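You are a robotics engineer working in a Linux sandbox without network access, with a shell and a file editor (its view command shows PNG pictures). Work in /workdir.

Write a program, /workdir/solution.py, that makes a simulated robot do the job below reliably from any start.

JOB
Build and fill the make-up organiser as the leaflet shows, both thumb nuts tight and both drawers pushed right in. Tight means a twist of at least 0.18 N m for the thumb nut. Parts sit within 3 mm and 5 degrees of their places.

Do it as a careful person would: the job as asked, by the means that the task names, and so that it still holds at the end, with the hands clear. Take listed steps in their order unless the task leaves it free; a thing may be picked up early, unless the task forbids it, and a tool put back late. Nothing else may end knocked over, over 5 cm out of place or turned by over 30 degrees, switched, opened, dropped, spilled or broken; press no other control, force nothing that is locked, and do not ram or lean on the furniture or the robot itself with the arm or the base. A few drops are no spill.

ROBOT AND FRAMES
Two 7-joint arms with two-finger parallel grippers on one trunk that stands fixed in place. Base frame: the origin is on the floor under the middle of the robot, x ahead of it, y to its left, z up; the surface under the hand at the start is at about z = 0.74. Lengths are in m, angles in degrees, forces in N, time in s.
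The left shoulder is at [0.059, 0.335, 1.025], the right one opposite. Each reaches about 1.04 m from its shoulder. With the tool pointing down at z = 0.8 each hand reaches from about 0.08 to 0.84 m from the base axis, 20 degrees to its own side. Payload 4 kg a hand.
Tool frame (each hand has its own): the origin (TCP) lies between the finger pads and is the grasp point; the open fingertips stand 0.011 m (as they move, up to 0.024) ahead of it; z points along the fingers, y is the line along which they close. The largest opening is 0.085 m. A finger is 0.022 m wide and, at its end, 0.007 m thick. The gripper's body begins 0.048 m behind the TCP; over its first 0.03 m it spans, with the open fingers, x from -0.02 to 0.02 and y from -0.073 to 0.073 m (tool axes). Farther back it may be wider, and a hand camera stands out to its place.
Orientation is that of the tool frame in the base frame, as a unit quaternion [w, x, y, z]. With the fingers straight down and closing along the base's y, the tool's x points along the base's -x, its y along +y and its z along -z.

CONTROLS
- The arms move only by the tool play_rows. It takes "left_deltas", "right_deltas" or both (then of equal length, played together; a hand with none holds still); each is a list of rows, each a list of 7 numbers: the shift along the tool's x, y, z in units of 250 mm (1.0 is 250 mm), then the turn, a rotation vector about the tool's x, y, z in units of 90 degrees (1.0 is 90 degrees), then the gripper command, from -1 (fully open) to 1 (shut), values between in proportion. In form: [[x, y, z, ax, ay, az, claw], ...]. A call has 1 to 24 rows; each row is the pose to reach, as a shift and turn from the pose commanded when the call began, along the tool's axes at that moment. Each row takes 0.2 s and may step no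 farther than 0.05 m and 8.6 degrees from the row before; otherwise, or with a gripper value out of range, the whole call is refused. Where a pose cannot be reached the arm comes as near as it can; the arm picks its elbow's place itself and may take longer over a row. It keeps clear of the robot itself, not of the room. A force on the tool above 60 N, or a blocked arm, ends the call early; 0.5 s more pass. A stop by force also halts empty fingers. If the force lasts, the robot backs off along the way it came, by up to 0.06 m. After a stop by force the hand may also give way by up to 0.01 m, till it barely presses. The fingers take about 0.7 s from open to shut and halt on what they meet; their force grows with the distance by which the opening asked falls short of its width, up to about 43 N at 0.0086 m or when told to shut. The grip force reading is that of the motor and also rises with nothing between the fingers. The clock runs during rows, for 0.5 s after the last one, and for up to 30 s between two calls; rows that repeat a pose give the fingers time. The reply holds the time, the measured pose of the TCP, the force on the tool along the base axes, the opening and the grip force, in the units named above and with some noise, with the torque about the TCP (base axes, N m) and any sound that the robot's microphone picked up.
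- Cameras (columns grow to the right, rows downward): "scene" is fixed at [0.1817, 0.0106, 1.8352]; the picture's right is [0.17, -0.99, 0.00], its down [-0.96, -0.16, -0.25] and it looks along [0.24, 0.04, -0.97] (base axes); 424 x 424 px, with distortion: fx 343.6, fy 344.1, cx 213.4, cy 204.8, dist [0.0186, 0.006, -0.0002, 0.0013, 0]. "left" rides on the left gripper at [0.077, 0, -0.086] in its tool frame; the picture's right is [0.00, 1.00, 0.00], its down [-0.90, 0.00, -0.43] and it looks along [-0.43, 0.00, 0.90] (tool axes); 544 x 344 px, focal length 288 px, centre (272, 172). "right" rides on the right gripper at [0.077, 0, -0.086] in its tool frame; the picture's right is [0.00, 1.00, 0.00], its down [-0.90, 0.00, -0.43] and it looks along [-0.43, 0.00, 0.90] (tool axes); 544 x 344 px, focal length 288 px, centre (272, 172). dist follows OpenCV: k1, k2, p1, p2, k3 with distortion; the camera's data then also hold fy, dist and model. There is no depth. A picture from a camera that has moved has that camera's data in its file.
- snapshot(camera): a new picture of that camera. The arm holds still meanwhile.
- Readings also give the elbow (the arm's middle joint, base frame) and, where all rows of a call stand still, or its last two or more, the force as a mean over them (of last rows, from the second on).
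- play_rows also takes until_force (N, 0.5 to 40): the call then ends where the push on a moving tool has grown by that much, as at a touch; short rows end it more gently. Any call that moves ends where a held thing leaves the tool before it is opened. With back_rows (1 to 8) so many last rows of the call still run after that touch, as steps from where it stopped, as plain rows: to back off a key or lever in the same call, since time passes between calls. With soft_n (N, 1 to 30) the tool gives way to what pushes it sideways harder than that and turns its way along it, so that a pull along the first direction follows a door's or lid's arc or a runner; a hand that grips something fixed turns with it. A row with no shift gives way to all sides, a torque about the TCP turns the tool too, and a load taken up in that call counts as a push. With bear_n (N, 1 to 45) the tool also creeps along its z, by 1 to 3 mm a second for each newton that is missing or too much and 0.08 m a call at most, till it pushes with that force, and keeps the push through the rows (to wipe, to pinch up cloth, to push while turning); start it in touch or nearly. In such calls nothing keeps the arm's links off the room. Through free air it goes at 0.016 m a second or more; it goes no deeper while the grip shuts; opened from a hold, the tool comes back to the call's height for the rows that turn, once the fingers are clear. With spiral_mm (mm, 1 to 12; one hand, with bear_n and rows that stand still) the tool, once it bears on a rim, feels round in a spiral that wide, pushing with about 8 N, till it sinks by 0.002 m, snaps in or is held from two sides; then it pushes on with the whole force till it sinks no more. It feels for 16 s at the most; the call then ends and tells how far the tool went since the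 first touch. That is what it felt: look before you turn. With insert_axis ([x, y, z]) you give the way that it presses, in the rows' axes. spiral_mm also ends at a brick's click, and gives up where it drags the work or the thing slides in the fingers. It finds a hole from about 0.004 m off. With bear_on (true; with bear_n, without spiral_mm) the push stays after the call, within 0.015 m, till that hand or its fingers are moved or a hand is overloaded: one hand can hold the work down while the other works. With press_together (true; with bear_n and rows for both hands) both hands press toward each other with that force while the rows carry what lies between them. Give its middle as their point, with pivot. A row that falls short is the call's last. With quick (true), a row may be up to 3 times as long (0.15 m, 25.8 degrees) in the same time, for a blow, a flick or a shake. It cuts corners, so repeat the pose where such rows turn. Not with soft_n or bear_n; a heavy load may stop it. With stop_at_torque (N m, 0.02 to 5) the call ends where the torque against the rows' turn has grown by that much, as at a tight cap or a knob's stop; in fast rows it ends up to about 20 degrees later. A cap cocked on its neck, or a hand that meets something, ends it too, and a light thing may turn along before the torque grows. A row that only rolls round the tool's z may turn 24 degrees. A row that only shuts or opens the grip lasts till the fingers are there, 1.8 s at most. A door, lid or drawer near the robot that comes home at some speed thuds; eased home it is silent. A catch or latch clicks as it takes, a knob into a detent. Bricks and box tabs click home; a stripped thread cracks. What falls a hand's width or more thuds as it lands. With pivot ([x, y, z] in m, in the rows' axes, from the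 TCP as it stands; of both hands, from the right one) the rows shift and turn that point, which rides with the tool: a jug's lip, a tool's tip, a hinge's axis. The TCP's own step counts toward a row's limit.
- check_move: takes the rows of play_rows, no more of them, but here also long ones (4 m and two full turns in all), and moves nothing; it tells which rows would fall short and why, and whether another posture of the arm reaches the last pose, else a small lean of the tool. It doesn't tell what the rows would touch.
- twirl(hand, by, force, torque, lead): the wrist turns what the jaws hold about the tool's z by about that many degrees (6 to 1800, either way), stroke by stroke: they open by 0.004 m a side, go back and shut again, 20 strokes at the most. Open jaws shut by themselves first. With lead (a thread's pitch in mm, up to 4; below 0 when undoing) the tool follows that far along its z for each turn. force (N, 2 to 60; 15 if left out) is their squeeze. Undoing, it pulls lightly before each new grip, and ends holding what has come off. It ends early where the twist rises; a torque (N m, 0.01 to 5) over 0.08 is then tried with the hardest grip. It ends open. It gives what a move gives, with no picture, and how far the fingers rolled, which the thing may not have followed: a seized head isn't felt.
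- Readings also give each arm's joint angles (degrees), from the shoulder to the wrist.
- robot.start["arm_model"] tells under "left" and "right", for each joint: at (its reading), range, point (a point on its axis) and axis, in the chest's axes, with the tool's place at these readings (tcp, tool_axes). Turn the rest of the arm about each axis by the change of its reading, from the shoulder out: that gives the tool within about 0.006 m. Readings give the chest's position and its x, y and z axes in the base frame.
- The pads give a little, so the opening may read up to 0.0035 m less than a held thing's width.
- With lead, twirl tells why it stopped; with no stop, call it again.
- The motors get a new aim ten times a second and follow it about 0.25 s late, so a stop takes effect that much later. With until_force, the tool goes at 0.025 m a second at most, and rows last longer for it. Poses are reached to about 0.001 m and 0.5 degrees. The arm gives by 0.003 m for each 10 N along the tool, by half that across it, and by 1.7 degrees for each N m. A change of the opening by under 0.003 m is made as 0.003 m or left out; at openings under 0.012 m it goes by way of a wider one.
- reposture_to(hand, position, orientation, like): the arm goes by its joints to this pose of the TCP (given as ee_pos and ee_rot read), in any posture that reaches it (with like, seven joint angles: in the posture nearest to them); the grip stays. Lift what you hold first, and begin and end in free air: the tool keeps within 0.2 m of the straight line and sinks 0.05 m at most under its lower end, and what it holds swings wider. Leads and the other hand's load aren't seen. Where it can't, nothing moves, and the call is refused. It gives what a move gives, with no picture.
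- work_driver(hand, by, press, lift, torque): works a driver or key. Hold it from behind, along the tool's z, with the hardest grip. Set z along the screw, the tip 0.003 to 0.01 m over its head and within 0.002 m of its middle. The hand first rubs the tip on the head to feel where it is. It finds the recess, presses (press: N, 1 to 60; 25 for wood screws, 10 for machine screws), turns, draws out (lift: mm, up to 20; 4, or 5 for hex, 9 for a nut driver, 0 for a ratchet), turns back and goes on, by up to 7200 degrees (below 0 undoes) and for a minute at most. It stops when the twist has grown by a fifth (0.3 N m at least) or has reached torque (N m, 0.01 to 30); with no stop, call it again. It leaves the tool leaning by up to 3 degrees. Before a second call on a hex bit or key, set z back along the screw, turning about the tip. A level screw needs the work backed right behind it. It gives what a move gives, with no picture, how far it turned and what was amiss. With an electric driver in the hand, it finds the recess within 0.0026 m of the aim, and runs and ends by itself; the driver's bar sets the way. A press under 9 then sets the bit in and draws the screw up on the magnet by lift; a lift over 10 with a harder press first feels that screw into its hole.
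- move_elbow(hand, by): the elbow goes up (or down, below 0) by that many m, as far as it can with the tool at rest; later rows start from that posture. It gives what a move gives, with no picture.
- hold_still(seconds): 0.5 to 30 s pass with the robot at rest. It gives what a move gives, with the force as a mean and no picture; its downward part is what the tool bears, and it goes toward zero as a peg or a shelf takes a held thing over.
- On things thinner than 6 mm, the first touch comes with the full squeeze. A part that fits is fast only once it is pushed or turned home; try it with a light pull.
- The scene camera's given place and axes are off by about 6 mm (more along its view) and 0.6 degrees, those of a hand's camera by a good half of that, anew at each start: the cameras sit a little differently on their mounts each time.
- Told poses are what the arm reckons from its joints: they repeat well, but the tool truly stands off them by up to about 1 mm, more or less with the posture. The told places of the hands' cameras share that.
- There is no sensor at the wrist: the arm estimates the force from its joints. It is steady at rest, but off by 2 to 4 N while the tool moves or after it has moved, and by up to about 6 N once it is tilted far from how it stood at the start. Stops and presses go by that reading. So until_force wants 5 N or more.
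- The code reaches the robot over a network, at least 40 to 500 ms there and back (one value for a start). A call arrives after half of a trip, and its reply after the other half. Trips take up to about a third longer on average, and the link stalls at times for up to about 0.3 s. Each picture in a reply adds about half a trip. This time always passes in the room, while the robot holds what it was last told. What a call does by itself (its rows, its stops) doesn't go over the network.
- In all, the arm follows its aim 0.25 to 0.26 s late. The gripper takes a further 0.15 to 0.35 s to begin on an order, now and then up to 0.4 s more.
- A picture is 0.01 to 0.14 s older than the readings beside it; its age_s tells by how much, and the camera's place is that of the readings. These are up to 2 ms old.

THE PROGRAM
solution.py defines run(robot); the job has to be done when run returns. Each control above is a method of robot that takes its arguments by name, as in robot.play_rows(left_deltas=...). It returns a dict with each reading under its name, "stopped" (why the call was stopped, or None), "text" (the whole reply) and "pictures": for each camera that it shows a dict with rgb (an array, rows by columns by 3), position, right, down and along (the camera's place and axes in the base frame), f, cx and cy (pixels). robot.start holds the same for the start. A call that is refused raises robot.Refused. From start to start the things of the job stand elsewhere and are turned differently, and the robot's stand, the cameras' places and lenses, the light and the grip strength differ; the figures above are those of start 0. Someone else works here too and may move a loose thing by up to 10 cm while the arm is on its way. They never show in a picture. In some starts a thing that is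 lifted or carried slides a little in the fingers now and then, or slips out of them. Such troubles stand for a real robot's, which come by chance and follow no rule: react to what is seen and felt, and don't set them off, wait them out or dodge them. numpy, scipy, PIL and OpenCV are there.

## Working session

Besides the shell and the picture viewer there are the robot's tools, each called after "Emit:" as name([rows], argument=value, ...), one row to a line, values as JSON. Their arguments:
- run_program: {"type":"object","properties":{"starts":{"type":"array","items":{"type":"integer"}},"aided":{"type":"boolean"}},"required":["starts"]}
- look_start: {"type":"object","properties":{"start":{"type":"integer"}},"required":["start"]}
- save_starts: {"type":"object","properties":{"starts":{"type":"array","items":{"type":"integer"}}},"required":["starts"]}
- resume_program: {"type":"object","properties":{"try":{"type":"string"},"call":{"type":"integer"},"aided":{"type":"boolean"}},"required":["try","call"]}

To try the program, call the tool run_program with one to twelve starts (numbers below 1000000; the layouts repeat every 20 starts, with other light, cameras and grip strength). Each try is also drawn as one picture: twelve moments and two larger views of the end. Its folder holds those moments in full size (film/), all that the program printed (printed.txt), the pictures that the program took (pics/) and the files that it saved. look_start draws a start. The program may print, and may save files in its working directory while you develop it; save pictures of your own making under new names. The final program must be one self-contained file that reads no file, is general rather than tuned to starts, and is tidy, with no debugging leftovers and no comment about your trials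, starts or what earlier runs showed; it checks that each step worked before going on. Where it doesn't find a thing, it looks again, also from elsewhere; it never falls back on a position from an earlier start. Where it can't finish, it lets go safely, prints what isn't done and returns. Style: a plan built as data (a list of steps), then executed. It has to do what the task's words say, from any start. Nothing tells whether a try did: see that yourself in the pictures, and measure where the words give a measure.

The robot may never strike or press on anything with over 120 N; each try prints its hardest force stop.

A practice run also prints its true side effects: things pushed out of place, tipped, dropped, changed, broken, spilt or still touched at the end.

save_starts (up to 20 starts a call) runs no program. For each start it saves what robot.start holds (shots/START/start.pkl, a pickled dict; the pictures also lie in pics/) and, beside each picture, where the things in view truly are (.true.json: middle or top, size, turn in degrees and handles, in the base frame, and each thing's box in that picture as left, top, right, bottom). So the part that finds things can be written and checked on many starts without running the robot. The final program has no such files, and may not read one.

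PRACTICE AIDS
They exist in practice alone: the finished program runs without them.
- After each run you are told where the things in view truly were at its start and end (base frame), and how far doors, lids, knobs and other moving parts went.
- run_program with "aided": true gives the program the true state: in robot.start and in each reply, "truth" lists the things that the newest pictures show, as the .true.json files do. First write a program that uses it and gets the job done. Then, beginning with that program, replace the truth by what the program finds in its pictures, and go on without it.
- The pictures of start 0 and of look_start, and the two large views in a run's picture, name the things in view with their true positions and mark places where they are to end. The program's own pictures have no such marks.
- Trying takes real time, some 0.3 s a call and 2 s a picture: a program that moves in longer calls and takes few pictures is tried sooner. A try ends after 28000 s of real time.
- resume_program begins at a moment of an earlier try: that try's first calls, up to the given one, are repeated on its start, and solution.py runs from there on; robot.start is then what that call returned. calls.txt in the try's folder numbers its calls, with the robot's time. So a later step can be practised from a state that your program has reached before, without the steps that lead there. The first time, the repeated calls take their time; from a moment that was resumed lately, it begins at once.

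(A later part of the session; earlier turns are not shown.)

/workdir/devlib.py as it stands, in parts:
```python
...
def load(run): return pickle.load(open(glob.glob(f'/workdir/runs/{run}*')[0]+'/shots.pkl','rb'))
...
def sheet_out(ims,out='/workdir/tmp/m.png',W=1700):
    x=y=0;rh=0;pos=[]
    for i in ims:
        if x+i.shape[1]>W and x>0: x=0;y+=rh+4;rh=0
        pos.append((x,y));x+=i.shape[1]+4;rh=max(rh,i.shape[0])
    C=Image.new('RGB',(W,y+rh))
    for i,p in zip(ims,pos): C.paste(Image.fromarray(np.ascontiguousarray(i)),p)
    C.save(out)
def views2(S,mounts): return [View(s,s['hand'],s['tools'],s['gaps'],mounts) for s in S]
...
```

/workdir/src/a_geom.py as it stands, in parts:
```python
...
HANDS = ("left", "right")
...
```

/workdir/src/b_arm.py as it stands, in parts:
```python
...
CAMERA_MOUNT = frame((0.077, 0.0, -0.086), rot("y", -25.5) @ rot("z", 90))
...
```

Emit:
run_program(starts=[10,11,12,13,14,15,16,17,18,19], aided=true)

```text
start 10: the program ran to its end; ended at 79 s after 38 calls; force stops 0; side effects: none; picture: runs/010_start10/film.png
truly, at the start (base frame, m): organiser base middle [0.574, 0.106, 0.777], turned -93.0 degrees; stepped wall panel middle [0.621, 0.508, 0.789], turned -90.0 degrees; stepped wall panel middle [0.621, 0.466, 0.789], turned -90.0 degrees; stepped wall panel middle [0.621, 0.424, 0.789], turned -90.0 degrees; stepped wall panel middle [0.621, 0.382, 0.789], turned -90.0 degrees; slotted divider middle [0.545, -0.115, 0.785], turned -180.0 degrees; mirror panel middle [0.545, -0.159, 0.837], turned -180.0 degrees; deck board middle [0.397, 0.192, 0.753], turned -91.0 degrees; small drawer middle [0.496, 0.389, 0.759], turned -109.0 degrees; brush cup middle [0.423, -0.332, 0.789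], turned 178.0 degrees; small drawer middle [0.61, 0.616, 0.759], turned -54.0 degrees; brush cup middle [0.566, -0.238, 0.789], turned 51.0 degrees; lipstick middle [0.509, -0.338, 0.781], turned -111.0 degrees; lipstick middle [0.369, -0.154, 0.781], turned -56.0 degrees; lipstick middle [0.572, -0.307, 0.781], turned -94.0 degrees; thumb nut middle [0.419, -0.229, 0.746], turned -75.0 degrees
truly, at the end (base frame, m): organiser base middle [0.574, 0.106, 0.777], turned -93.0 degrees; stepped wall panel middle [0.621, 0.508, 0.789], turned -90.0 degrees; stepped wall panel middle [0.621, 0.466, 0.789], turned -90.0 degrees; stepped wall panel middle [0.621, 0.424, 0.789], turned -90.0 degrees; stepped wall panel middle [0.621, 0.382, 0.789], turned -90.0 degrees; slotted divider middle [0.545, -0.115, 0.785], turned -180.0 degrees; mirror panel middle [0.545, -0.159, 0.837], turned -180.0 degrees; deck board middle [0.397, 0.192, 0.753], turned -91.0 degrees; small drawer middle [0.496, 0.389, 0.759], turned -109.0 degrees; brush cup middle [0.423, -0.332, 0.789], turned 178.0 degrees; small drawer middle [0.61, 0.616, 0.759], turned -54.0 degrees; brush cup middle [0.566, -0.238, 0.789], turned 51.0 degrees; lipstick middle [0.509, -0.338, 0.781], turned -111.0 degrees; lipstick middle [0.369, -0.154, 0.781], turned -56.0 degrees; lipstick middle [0.572, -0.307, 0.781], turned -94.0 degrees; thumb nut middle [0.419, -0.229, 0.746], turned -75.0 degrees

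start 11: the program ran to its end; ended at 62 s after 38 calls; force stops 0; side effects: none; picture: runs/010_start11/film.png
truly, at the start (base frame, m): organiser base middle [0.474, 0.161, 0.777], turned -95.0 degrees; stepped wall panel middle [0.497, 0.524, 0.789], turned -92.0 degrees; stepped wall panel middle [0.495, 0.482, 0.789], turned -92.0 degrees; stepped wall panel middle [0.494, 0.44, 0.789], turned -92.0 degrees; stepped wall panel middle [0.492, 0.398, 0.789], turned -92.0 degrees; slotted divider middle [0.473, -0.075, 0.785], turned -177.0 degrees; mirror panel middle [0.476, -0.118, 0.837], turned -177.0 degrees; deck board middle [0.297, 0.176, 0.753], turned -89.0 degrees; small drawer middle [0.336, 0.439, 0.759], turned 179.0 degrees; brush cup middle [0.637, -0.299, 0.789], turned 127.0 degrees; small drawer middle [0.515, 0.65, 0.759], turned 158.0 degrees; brush cup middle [0.73, -0.173, 0.789], turned 164.0 degrees; lipstick middle [0.349, -0.268, 0.781], turned -72.0 degrees; lipstick middle [0.377, -0.183, 0.781], turned -85.0 degrees; lipstick middle [0.423, -0.305, 0.781], turned -77.0 degrees; thumb nut middle [0.275, -0.045, 0.746], turned 130.0 degrees
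truly, at the end (base frame, m): organiser base middle [0.474, 0.161, 0.777], turned -95.0 degrees; stepped wall panel middle [0.497, 0.524, 0.789], turned -92.0 degrees; stepped wall panel middle [0.495, 0.482, 0.789], turned -92.0 degrees; stepped wall panel middle [0.494, 0.44, 0.789], turned -92.0 degrees; stepped wall panel middle [0.492, 0.398, 0.789], turned -92.0 degrees; slotted divider middle [0.473, -0.075, 0.785], turned -177.0 degrees; mirror panel middle [0.476, -0.118, 0.837], turned -177.0 degrees; deck board middle [0.297, 0.176, 0.753], turned -89.0 degrees; small drawer middle [0.336, 0.439, 0.759], turned 179.0 degrees; brush cup middle [0.637, -0.299, 0.789], turned 127.0 degrees; small drawer middle [0.515, 0.65, 0.759], turned 158.0 degrees; brush cup middle [0.73, -0.173, 0.789], turned 164.0 degrees; lipstick middle [0.349, -0.268, 0.781], turned -72.0 degrees; lipstick middle [0.377, -0.183, 0.781], turned -85.0 degrees; lipstick middle [0.423, -0.305, 0.781], turned -77.0 degrees; thumb nut middle [0.275, -0.045, 0.746], turned 130.0 degrees

start 12: the program ran to its end; ended at 74 s after 38 calls; force stops 0; side effects: none; picture: runs/010_start12/film.png
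truly, at the start (base frame, m): organiser base middle [0.596, 0.194, 0.777], turned -89.0 degrees; stepped wall panel middle [0.633, 0.535, 0.789], turned -84.0 degrees; stepped wall panel middle [0.637, 0.493, 0.789], turned -84.0 degrees; stepped wall panel middle [0.641, 0.451, 0.789], turned -84.0 degrees; stepped wall panel middle [0.645, 0.409, 0.789], turned -84.0 degrees; slotted divider middle [0.578, -0.072, 0.785], turned 175.0 degrees; mirror panel middle [0.574, -0.115, 0.837], turned 175.0 degrees; deck board middle [0.339, 0.132, 0.753], turned -95.0 degrees; small drawer middle [0.413, 0.376, 0.759], turned 123.0 degrees; brush cup middle [0.457, 0.075, 0.789], turned -45.0 degrees; small drawer middle [0.6, 0.634, 0.759], turned -176.0 degrees; brush cup middle [0.552, -0.228, 0.789], turned -130.0 degrees; lipstick middle [0.403, -0.175, 0.781], turned -71.0 degrees; lipstick middle [0.449, -0.168, 0.781], turned -88.0 degrees; lipstick middle [0.437, -0.237, 0.781], turned -87.0 degrees; thumb nut middle [0.35, -0.172, 0.746], turned -14.0 degrees
truly, at the end (base frame, m): organiser base middle [0.596, 0.194, 0.777], turned -89.0 degrees; stepped wall panel middle [0.633, 0.535, 0.789], turned -84.0 degrees; stepped wall panel middle [0.637, 0.493, 0.789], turned -84.0 degrees; stepped wall panel middle [0.641, 0.451, 0.789], turned -84.0 degrees; stepped wall panel middle [0.645, 0.409, 0.789], turned -84.0 degrees; slotted divider middle [0.578, -0.072, 0.785], turned 175.0 degrees; mirror panel middle [0.574, -0.115, 0.837], turned 175.0 degrees; deck board middle [0.339, 0.132, 0.753], turned -95.0 degrees; small drawer middle [0.413, 0.376, 0.759], turned 123.0 degrees; brush cup middle [0.457, 0.075, 0.789], turned -45.0 degrees; small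 drawer middle [0.6, 0.634, 0.759], turned -176.0 degrees; brush cup middle [0.552, -0.228, 0.789], turned -130.0 degrees; lipstick middle [0.403, -0.175, 0.781], turned -71.0 degrees; lipstick middle [0.449, -0.168, 0.781], turned -88.0 degrees; lipstick middle [0.437, -0.237, 0.781], turned -87.0 degrees; thumb nut middle [0.35, -0.172, 0.746], turned -14.0 degrees

start 13: the program ran to its end; ended at 60 s after 38 calls; force stops 0; side effects: none; picture: runs/010_start13/film.png
truly, at the start (base frame, m): organiser base middle [0.517, 0.116, 0.777], turned -83.0 degrees; stepped wall panel middle [0.57, 0.494, 0.789], turned -58.0 degrees; stepped wall panel middle [0.593, 0.458, 0.789], turned -58.0 degrees; stepped wall panel middle [0.615, 0.423, 0.789], turned -58.0 degrees; stepped wall panel middle [0.638, 0.387, 0.789], turned -58.0 degrees; slotted divider middle [0.5, -0.103, 0.785], turned -180.0 degrees; mirror panel middle [0.5, -0.147, 0.837], turned -180.0 degrees; deck board middle [0.345, 0.131, 0.753], turned -93.0 degrees; small drawer middle [0.35, 0.422, 0.759], turned -9.0 degrees; brush cup middle [0.544, -0.263, 0.789], turned 126.0 degrees; small drawer middle [0.433, 0.615, 0.759], turned -120.0 degrees; brush cup middle [0.54, -0.394, 0.789], turned -93.0 degrees; lipstick middle [0.408, -0.338, 0.781], turned -73.0 degrees; lipstick middle [0.439, -0.212, 0.781], turned -101.0 degrees; lipstick middle [0.442, -0.297, 0.781], turned -62.0 degrees; thumb nut middle [0.321, -0.155, 0.746], turned 128.0 degrees
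truly, at the end (base frame, m): organiser base middle [0.517, 0.116, 0.777], turned -83.0 degrees; stepped wall panel middle [0.57, 0.494, 0.789], turned -58.0 degrees; stepped wall panel middle [0.593, 0.458, 0.789], turned -58.0 degrees; stepped wall panel middle [0.615, 0.423, 0.789], turned -58.0 degrees; stepped wall panel middle [0.638, 0.387, 0.789], turned -58.0 degrees; slotted divider middle [0.5, -0.103, 0.785], turned -180.0 degrees; mirror panel middle [0.5, -0.147, 0.837], turned -180.0 degrees; deck board middle [0.345, 0.131, 0.753], turned -93.0 degrees; small drawer middle [0.35, 0.422, 0.759], turned -9.0 degrees; brush cup middle [0.544, -0.263, 0.789], turned 126.0 degrees; small drawer middle [0.433, 0.615, 0.759], turned -120.0 degrees; brush cup middle [0.54, -0.394, 0.789], turned -93.0 degrees; lipstick middle [0.408, -0.338, 0.781], turned -73.0 degrees; lipstick middle [0.439, -0.212, 0.781], turned -101.0 degrees; lipstick middle [0.442, -0.297, 0.781], turned -62.0 degrees; thumb nut middle [0.321, -0.155, 0.746], turned 128.0 degrees

start 14: the program ran to its end; ended at 68 s after 38 calls; force stops 0; side effects: none; picture: runs/010_start14/film.png
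truly, at the start (base frame, m): organiser base middle [0.582, 0.089, 0.777], turned -89.0 degrees; stepped wall panel middle [0.642, 0.489, 0.789], turned -106.0 degrees; stepped wall panel middle [0.63, 0.448, 0.789], turned -106.0 degrees; stepped wall panel middle [0.619, 0.408, 0.789], turned -106.0 degrees; stepped wall panel middle [0.607, 0.368, 0.789], turned -106.0 degrees; slotted divider middle [0.557, -0.14, 0.785], turned 176.0 degrees; mirror panel middle [0.554, -0.184, 0.837], turned 176.0 degrees; deck board middle [0.413, 0.083, 0.753], turned -87.0 degrees; small drawer middle [0.464, 0.391, 0.759], turned 22.0 degrees; brush cup middle [0.544, -0.349, 0.789], turned 72.0 degrees; small drawer middle [0.417, 0.523, 0.759], turned 46.0 degrees; brush cup middle [0.827, -0.123, 0.789], turned 19.0 degrees; lipstick middle [0.452, -0.261, 0.781], turned -113.0 degrees; lipstick middle [0.577, -0.254, 0.781], turned -118.0 degrees; lipstick middle [0.621, -0.354, 0.781], turned -83.0 degrees; thumb nut middle [0.623, -0.257, 0.746], turned 125.0 degrees
truly, at the end (base frame, m): organiser base middle [0.582, 0.089, 0.777], turned -89.0 degrees; stepped wall panel middle [0.642, 0.489, 0.789], turned -106.0 degrees; stepped wall panel middle [0.63, 0.448, 0.789], turned -106.0 degrees; stepped wall panel middle [0.619, 0.408, 0.789], turned -106.0 degrees; stepped wall panel middle [0.607, 0.368, 0.789], turned -106.0 degrees; slotted divider middle [0.557, -0.14, 0.785], turned 176.0 degrees; mirror panel middle [0.554, -0.184, 0.837], turned 176.0 degrees; deck board middle [0.413, 0.083, 0.753], turned -87.0 degrees; small drawer middle [0.464, 0.391, 0.759], turned 22.0 degrees; brush cup middle [0.544, -0.349, 0.789], turned 72.0 degrees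; small drawer middle [0.417, 0.523, 0.759], turned 46.0 degrees; brush cup middle [0.827, -0.123, 0.789], turned 19.0 degrees; lipstick middle [0.452, -0.261, 0.781], turned -113.0 degrees; lipstick middle [0.577, -0.254, 0.781], turned -118.0 degrees; lipstick middle [0.621, -0.354, 0.781], turned -83.0 degrees; thumb nut middle [0.623, -0.257, 0.746], turned 125.0 degrees

start 15: the program ran to its end; ended at 64 s after 38 calls; force stops 0; side effects: none; picture: runs/010_start15/film.png
truly, at the start (base frame, m): organiser base middle [0.668, -0.037, 0.777], turned 85.0 degrees; stepped wall panel middle [0.7, 0.335, 0.789], turned -65.0 degrees; stepped wall panel middle [0.718, 0.297, 0.789], turned -65.0 degrees; stepped wall panel middle [0.736, 0.258, 0.789], turned -65.0 degrees; stepped wall panel middle [0.754, 0.22, 0.789], turned -65.0 degrees; slotted divider middle [0.602, -0.258, 0.785], turned -180.0 degrees; mirror panel middle [0.602, -0.302, 0.837], turned -180.0 degrees; deck board middle [0.451, -0.035, 0.753], turned -83.0 degrees; small drawer middle [0.531, 0.284, 0.759], turned -103.0 degrees; brush cup middle [0.561, -0.514, 0.789], turned 20.0 degrees; small drawer middle [0.474, 0.433, 0.759], turned -76.0 degrees; brush cup middle [0.837, -0.502, 0.789], turned 110.0 degrees; lipstick middle [0.433, -0.39, 0.781], turned -53.0 degrees; lipstick middle [0.503, -0.369, 0.781], turned -83.0 degrees; lipstick middle [0.465, -0.337, 0.781], turned -66.0 degrees; thumb nut middle [0.591, -0.386, 0.746], turned -24.0 degrees
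truly, at the end (base frame, m): organiser base middle [0.668, -0.037, 0.777], turned 85.0 degrees; stepped wall panel middle [0.7, 0.335, 0.789], turned -65.0 degrees; stepped wall panel middle [0.718, 0.297, 0.789], turned -65.0 degrees; stepped wall panel middle [0.736, 0.258, 0.789], turned -65.0 degrees; stepped wall panel middle [0.754, 0.22, 0.789], turned -65.0 degrees; slotted divider middle [0.602, -0.258, 0.785], turned -180.0 degrees; mirror panel middle [0.602, -0.302, 0.837], turned -180.0 degrees; deck board middle [0.451, -0.035, 0.753], turned -83.0 degrees; small drawer middle [0.531, 0.284, 0.759], turned -103.0 degrees; brush cup middle [0.561, -0.514, 0.789], turned 20.0 degrees; small drawer middle [0.474, 0.433, 0.759], turned -76.0 degrees; brush cup middle [0.837, -0.502, 0.789], turned 110.0 degrees; lipstick middle [0.433, -0.39, 0.781], turned -53.0 degrees; lipstick middle [0.503, -0.369, 0.781], turned -83.0 degrees; lipstick middle [0.465, -0.337, 0.781], turned -66.0 degrees; thumb nut middle [0.591, -0.386, 0.746], turned -24.0 degrees

start 16: the program ran to its end; ended at 68 s after 38 calls; force stops 0; side effects: none; picture: runs/010_start16/film.png
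truly, at the start (base frame, m): organiser base middle [0.559, 0.081, 0.777], turned -95.0 degrees; stepped wall panel middle [0.658, 0.426, 0.789], turned -93.0 degrees; stepped wall panel middle [0.656, 0.384, 0.789], turned -93.0 degrees; stepped wall panel middle [0.654, 0.342, 0.789], turned -93.0 degrees; stepped wall panel middle [0.652, 0.3, 0.789], turned -93.0 degrees; slotted divider middle [0.504, -0.168, 0.785], turned -180.0 degrees; mirror panel middle [0.504, -0.212, 0.837], turned -180.0 degrees; deck board middle [0.413, 0.067, 0.753], turned -92.0 degrees; small drawer middle [0.391, 0.362, 0.759], turned 161.0 degrees; brush cup middle [0.71, -0.303, 0.789], turned 99.0 degrees; small drawer middle [0.457, 0.477, 0.759], turned -56.0 degrees; brush cup middle [0.391, -0.476, 0.789], turned 94.0 degrees; lipstick middle [0.542, -0.384, 0.781], turned -82.0 degrees; lipstick middle [0.51, -0.283, 0.781], turned -67.0 degrees; lipstick middle [0.559, -0.318, 0.781], turned -73.0 degrees; thumb nut middle [0.327, -0.215, 0.746], turned 175.0 degrees
truly, at the end (base frame, m): organiser base middle [0.559, 0.081, 0.777], turned -95.0 degrees; stepped wall panel middle [0.658, 0.426, 0.789], turned -93.0 degrees; stepped wall panel middle [0.656, 0.384, 0.789], turned -93.0 degrees; stepped wall panel middle [0.654, 0.342, 0.789], turned -93.0 degrees; stepped wall panel middle [0.652, 0.3, 0.789], turned -93.0 degrees; slotted divider middle [0.504, -0.168, 0.785], turned -180.0 degrees; mirror panel middle [0.504, -0.212, 0.837], turned -180.0 degrees; deck board middle [0.413, 0.067, 0.753], turned -92.0 degrees; small drawer middle [0.391, 0.362, 0.759], turned 161.0 degrees; brush cup middle [0.71, -0.303, 0.789], turned 99.0 degrees; small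 drawer middle [0.457, 0.477, 0.759], turned -56.0 degrees; brush cup middle [0.391, -0.476, 0.789], turned 94.0 degrees; lipstick middle [0.542, -0.384, 0.781], turned -82.0 degrees; lipstick middle [0.51, -0.283, 0.781], turned -67.0 degrees; lipstick middle [0.559, -0.318, 0.781], turned -73.0 degrees; thumb nut middle [0.327, -0.215, 0.746], turned 175.0 degrees

start 17: the program ran to its end; ended at 73 s after 38 calls; force stops 0; side effects: none; picture: runs/010_start17/film.png
truly, at the start (base frame, m): organiser base middle [0.461, 0.042, 0.777], turned -93.0 degrees; stepped wall panel middle [0.487, 0.439, 0.789], turned -73.0 degrees; stepped wall panel middle [0.499, 0.399, 0.789], turned -73.0 degrees; stepped wall panel middle [0.511, 0.359, 0.789], turned -73.0 degrees; stepped wall panel middle [0.524, 0.318, 0.789], turned -73.0 degrees; slotted divider middle [0.349, -0.194, 0.785], turned 173.0 degrees; mirror panel middle [0.343, -0.238, 0.837], turned 173.0 degrees; deck board middle [0.25, 0.036, 0.753], turned -92.0 degrees; small drawer middle [0.284, 0.3, 0.759], turned 101.0 degrees; brush cup middle [0.389, -0.549, 0.789], turned -3.0 degrees; small drawer middle [0.332, 0.429, 0.759], turned -102.0 degrees; brush cup middle [0.556, -0.438, 0.789], turned -73.0 degrees; lipstick middle [0.465, -0.427, 0.781], turned -122.0 degrees; lipstick middle [0.267, -0.304, 0.781], turned -58.0 degrees; lipstick middle [0.4, -0.325, 0.781], turned -74.0 degrees; thumb nut middle [0.271, -0.379, 0.746], turned 180.0 degrees
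truly, at the end (base frame, m): organiser base middle [0.461, 0.042, 0.777], turned -93.0 degrees; stepped wall panel middle [0.487, 0.439, 0.789], turned -73.0 degrees; stepped wall panel middle [0.499, 0.399, 0.789], turned -73.0 degrees; stepped wall panel middle [0.511, 0.359, 0.789], turned -73.0 degrees; stepped wall panel middle [0.524, 0.318, 0.789], turned -73.0 degrees; slotted divider middle [0.349, -0.194, 0.785], turned 173.0 degrees; mirror panel middle [0.343, -0.238, 0.837], turned 173.0 degrees; deck board middle [0.25, 0.036, 0.753], turned -92.0 degrees; small drawer middle [0.284, 0.3, 0.759], turned 101.0 degrees; brush cup middle [0.389, -0.549, 0.789], turned -3.0 degrees; small drawer middle [0.332, 0.429, 0.759], turned -102.0 degrees; brush cup middle [0.556, -0.438, 0.789], turned -73.0 degrees; lipstick middle [0.465, -0.427, 0.781], turned -122.0 degrees; lipstick middle [0.267, -0.304, 0.781], turned -58.0 degrees; lipstick middle [0.4, -0.325, 0.781], turned -74.0 degrees; thumb nut middle [0.271, -0.379, 0.746], turned 180.0 degrees

start 18: the program ran to its end; ended at 77 s after 38 calls; force stops 0; side effects: none; picture: runs/010_start18/film.png
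truly, at the start (base frame, m): organiser base middle [0.568, 0.033, 0.777], turned -93.0 degrees; stepped wall panel middle [0.666, 0.434, 0.789], turned -89.0 degrees; stepped wall panel middle [0.667, 0.392, 0.789], turned -89.0 degrees; stepped wall panel middle [0.668, 0.35, 0.789], turned -89.0 degrees; stepped wall panel middle [0.669, 0.308, 0.789], turned -89.0 degrees; slotted divider middle [0.513, -0.197, 0.785], turned 173.0 degrees; mirror panel middle [0.508, -0.24, 0.837], turned 173.0 degrees; deck board middle [0.442, 0.038, 0.753], turned -90.0 degrees; small drawer middle [0.504, 0.314, 0.759], turned -85.0 degrees; brush cup middle [0.601, -0.327, 0.789], turned -78.0 degrees; small drawer middle [0.432, 0.462, 0.759], turned 18.0 degrees; brush cup middle [0.691, 0.051, 0.789], turned 81.0 degrees; lipstick middle [0.381, -0.304, 0.781], turned -76.0 degrees; lipstick middle [0.545, -0.362, 0.781], turned -120.0 degrees; lipstick middle [0.555, -0.403, 0.781], turned -75.0 degrees; thumb nut middle [0.441, -0.317, 0.746], turned 70.0 degrees
truly, at the end (base frame, m): organiser base middle [0.568, 0.033, 0.777], turned -93.0 degrees; stepped wall panel middle [0.666, 0.434, 0.789], turned -89.0 degrees; stepped wall panel middle [0.667, 0.392, 0.789], turned -89.0 degrees; stepped wall panel middle [0.668, 0.35, 0.789], turned -89.0 degrees; stepped wall panel middle [0.669, 0.308, 0.789], turned -89.0 degrees; slotted divider middle [0.513, -0.197, 0.785], turned 173.0 degrees; mirror panel middle [0.508, -0.24, 0.837], turned 173.0 degrees; deck board middle [0.442, 0.038, 0.753], turned -90.0 degrees; small drawer middle [0.504, 0.314, 0.759], turned -85.0 degrees; brush cup middle [0.601, -0.327, 0.789], turned -78.0 degrees; small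 drawer middle [0.432, 0.462, 0.759], turned 18.0 degrees; brush cup middle [0.691, 0.051, 0.789], turned 81.0 degrees; lipstick middle [0.381, -0.304, 0.781], turned -76.0 degrees; lipstick middle [0.545, -0.362, 0.781], turned -120.0 degrees; lipstick middle [0.555, -0.403, 0.781], turned -75.0 degrees; thumb nut middle [0.441, -0.317, 0.746], turned 70.0 degrees

start 19: the program ran to its end; ended at 56 s after 38 calls; force stops 0; side effects: none; picture: runs/010_start19/film.png
truly, at the start (base frame, m): organiser base middle [0.614, 0.147, 0.777], turned -102.0 degrees; stepped wall panel middle [0.616, 0.503, 0.789], turned -69.0 degrees; stepped wall panel middle [0.631, 0.464, 0.789], turned -69.0 degrees; stepped wall panel middle [0.646, 0.425, 0.789], turned -69.0 degrees; stepped wall panel middle [0.661, 0.386, 0.789], turned -69.0 degrees; slotted divider middle [0.539, -0.109, 0.785], turned 177.0 degrees; mirror panel middle [0.537, -0.153, 0.837], turned 177.0 degrees; deck board middle [0.417, 0.101, 0.753], turned -94.0 degrees; small drawer middle [0.415, 0.358, 0.759], turned -9.0 degrees; brush cup middle [0.688, -0.263, 0.789], turned -118.0 degrees; small drawer middle [0.504, 0.503, 0.759], turned -88.0 degrees; brush cup middle [0.654, -0.361, 0.789], turned -139.0 degrees; lipstick middle [0.56, -0.274, 0.781], turned -66.0 degrees; lipstick middle [0.435, -0.218, 0.781], turned -61.0 degrees; lipstick middle [0.385, -0.215, 0.781], turned -104.0 degrees; thumb nut middle [0.362, -0.157, 0.746], turned 110.0 degrees
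truly, at the end (base frame, m): organiser base middle [0.614, 0.147, 0.777], turned -102.0 degrees; stepped wall panel middle [0.616, 0.503, 0.789], turned -69.0 degrees; stepped wall panel middle [0.631, 0.464, 0.789], turned -69.0 degrees; stepped wall panel middle [0.646, 0.425, 0.789], turned -69.0 degrees; stepped wall panel middle [0.661, 0.386, 0.789], turned -69.0 degrees; slotted divider middle [0.539, -0.109, 0.785], turned 177.0 degrees; mirror panel middle [0.537, -0.153, 0.837], turned 177.0 degrees; deck board middle [0.417, 0.101, 0.753], turned -94.0 degrees; small drawer middle [0.415, 0.358, 0.759], turned -9.0 degrees; small drawer middle [0.504, 0.503, 0.759], turned -88.0 degrees; brush cup middle [0.654, -0.361, 0.789], turned -139.0 degrees; lipstick middle [0.56, -0.274, 0.781], turned -66.0 degrees; lipstick middle [0.435, -0.218, 0.781], turned -61.0 degrees; lipstick middle [0.385, -0.215, 0.781], turned -104.0 degrees; thumb nut middle [0.362, -0.157, 0.746], turned 110.0 degrees; thumb nut middle [0.421, -0.402, 0.746], turned -109.0 degrees
```

```bash
cd /workdir && cat >> devlib.py <<'E'
def survey(n):
    d=f'/workdir/runs/{"009" if n<10 else "010"}_start{n}'
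    S=pickle.load(open(d+'/shots.pkl','rb')); T=pickle.load(open(d+'/truth.pkl','rb'))
    return views2(S,{h:CAMERA_MOUNT.copy() for h in HANDS}),T
E
python - <<'E'
from devlib import *
ims=[]
for n in (7,):
    V,T=survey(n); ims+=[v.rgb.astype(np.uint8) for v in V]
V,T=survey(12); ims+=[V[6].rgb.astype(np.uint8)]
sheet_out(ims,W=1650)
print([len(survey(n)[1]) for n in range(20)])
E
```

```text
[16, 16, 16, 16, 16, 17, 16, 16, 16, 17, 16, 16, 16, 17, 16, 17, 16, 16, 17, 16]
```

View /workdir/tmp/m.png

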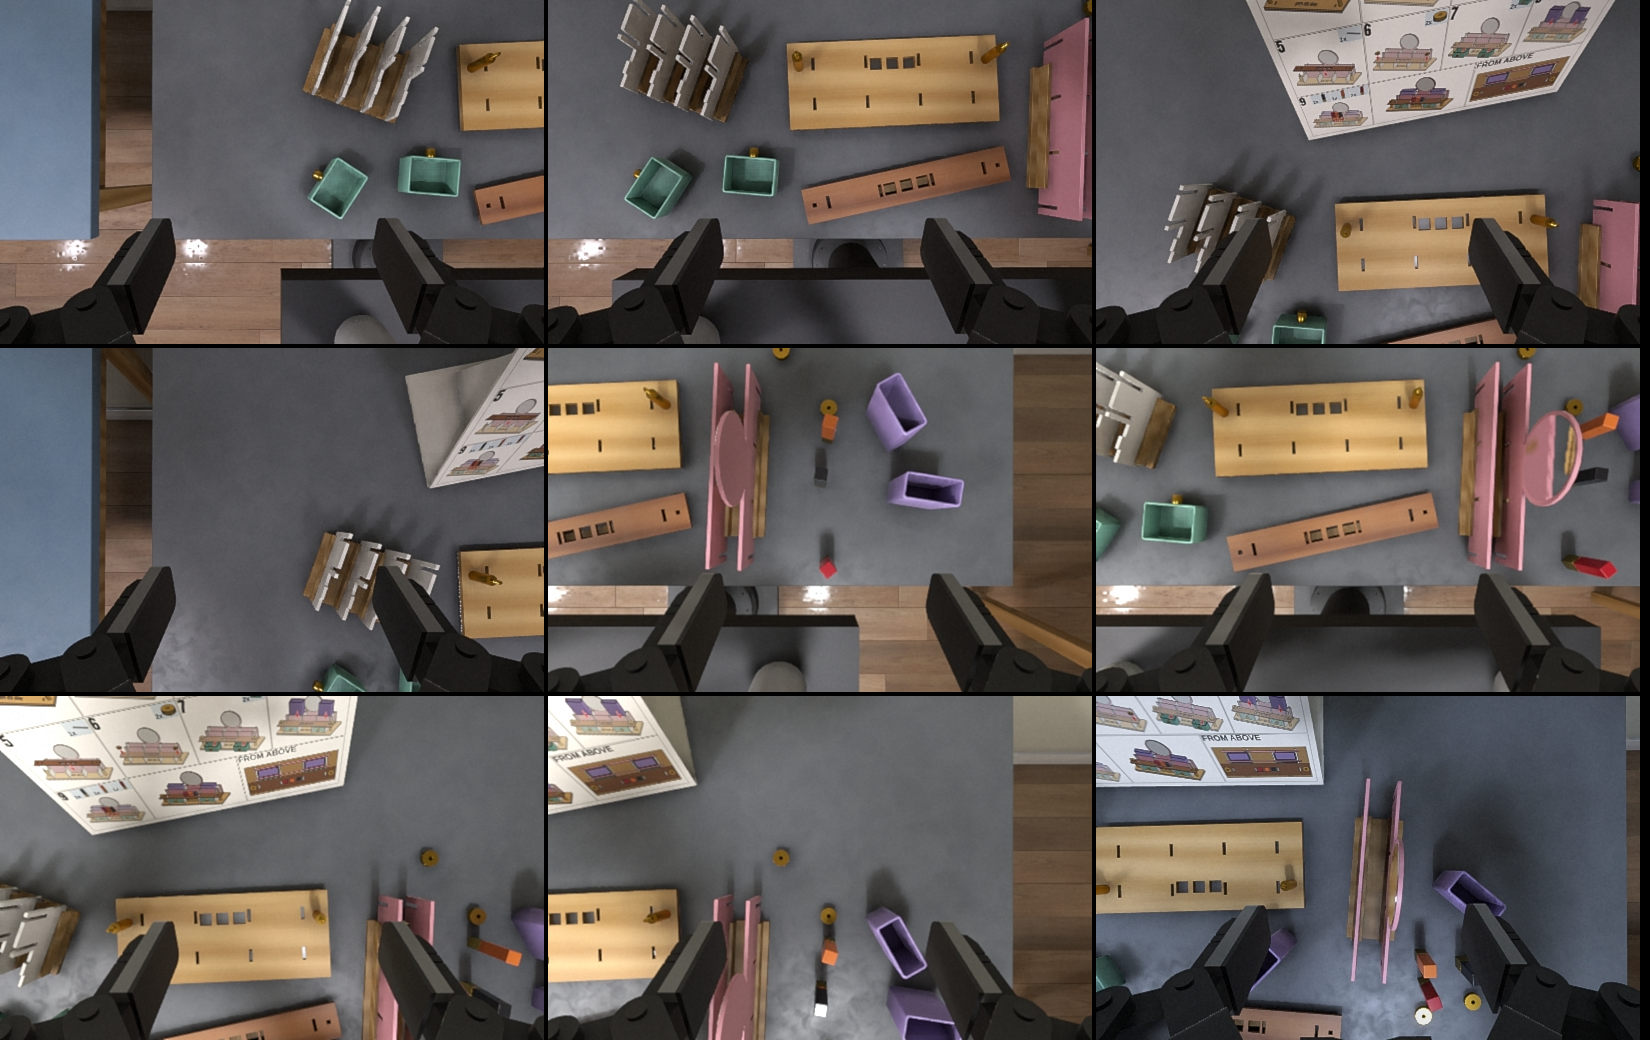

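```bash
cd /workdir && ls && ls src && cat mk.sh && cat src/a_geom.py src/b_arm.py
```

```text
__pycache__
dev_kin.py
devlib.py
dump.py
exp_lib.py
mk.sh
mont.py
mv.py
pics
rect.py
runs
shots
solution.py
src
start0
summ.py
t1.py
t2.py
t3.py
t4.py
t5.py
t6.py
t7.py
tmp
x1.py
x2.py
x3.py
a_geom.py
b_arm.py
c_shapes.py
d_fit.py
e_rig.py
#!/bin/bash
# mk.sh experiment.py -> solution.py
cat src/[a-y]_*.py exp_lib.py "$@" > solution.py && python -m py_compile solution.py
import numpy as np
import cv2
from scipy.spatial.transform import Rotation

MM = 0.001
HANDS = ("left", "right")


# ---------------------------------------------------------------- geometry

def rot(axis, degrees):
    return Rotation.from_euler(axis, degrees, degrees=True).as_matrix()


def frame(position=(0, 0, 0), rotation=None):
    pose = np.eye(4)
    pose[:3, 3] = position
    if rotation is not None:
        pose[:3, :3] = rotation
    return pose


def shift(x=0.0, y=0.0, z=0.0):
    return frame((x, y, z))


def turn(axis, degrees):
    return frame(rotation=rot(axis, degrees))


def flat(x, y, z, yaw):
    return frame((x, y, z), rot("z", yaw))


def inv(pose):
    return frame(-pose[:3, :3].T @ pose[:3, 3], pose[:3, :3].T)


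def apply(pose, points):
    return np.asarray(points) @ pose[:3, :3].T + pose[:3, 3]


def from_vector(vector):
    return frame(vector[:3], cv2.Rodrigues(np.array(vector[3:], float))[0])


def to_vector(pose):
    return np.r_[pose[:3, 3], Rotation.from_matrix(pose[:3, :3]).as_rotvec()]


def yaw_of(pose):
    return np.degrees(np.arctan2(pose[1, 0], pose[0, 0]))


def wrap(degrees, period=360.0):
    return (degrees + period / 2) % period - period / 2


def apart(a, b):
    """Distance (m) and angle (degrees) between two poses."""
    step = to_vector(inv(a) @ b)
    return np.linalg.norm(step[:3]), np.degrees(np.linalg.norm(step[3:]))


def unit(vector):
    return vector / (np.linalg.norm(vector, axis=-1, keepdims=True) + 1e-12)


DOWN = turn("y", 180)


# ---------------------------------------------------------------- the arms

CAMERA_MOUNT = frame((0.077, 0.0, -0.086), rot("y", -25.5) @ rot("z", 90))
OPENING = 0.085


class Kinematics:
    """An arm as shoulder, elbow and wrist: enough to tell what it reaches, and how."""

    def __init__(self, start, hand):
        model = start["arm_model"][hand]
        points = np.array(model["point"])
        self.sign = 1 if hand == "left" else -1
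        self.shoulder = np.array(start["chest position"]) + [points[0, 0], points[0, 1], points[1, 2]]
        self.upper = np.linalg.norm(points[3] - points[1])
        self.fore = np.linalg.norm(points[5] - points[3])
        self.hand = np.linalg.norm(np.array(model["tcp"]) - points[5])

    def solve(self, pose):
        """Joint angles with the elbow up, and the room (degrees) left to the elbow's and wrist's stops."""
        reach = pose[:3, 3] - self.hand * pose[:3, 2] - self.shoulder
        cosine = (reach @ reach - self.upper ** 2 - self.fore ** 2) / (2 * self.upper * self.fore)
        elbow = np.arccos(np.clip(cosine, -1, 1))
        pan = np.degrees(np.arctan2(reach[1], reach[0]))
        lift = np.degrees(np.arctan2(np.hypot(reach[0], reach[1]), reach[2])
                          - np.arctan2(self.fore * np.sin(elbow), self.upper + self.fore * np.cos(elbow)))
        elbow = np.degrees(elbow)
        wrist = (rot("z", pan) @ rot("y", lift + elbow)).T @ pose[:3, :3] @ rot("z", 180)
        roll = np.degrees(np.arctan2(wrist[1, 2], wrist[0, 2]))
        bend = np.degrees(np.arccos(np.clip(wrist[2, 2], -1, 1)))
        spin = np.degrees(np.arctan2(wrist[2, 1], -wrist[2, 0]))
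        joints = np.array([-self.sign * pan, lift, 0, elbow, self.sign * roll, bend, self.sign * spin])
        room = min(elbow - 12 - 200 * max(cosine - 1, 0), 141 - elbow, 115 - bend, bend - 12, 110 - abs(roll))
        return joints, room
```

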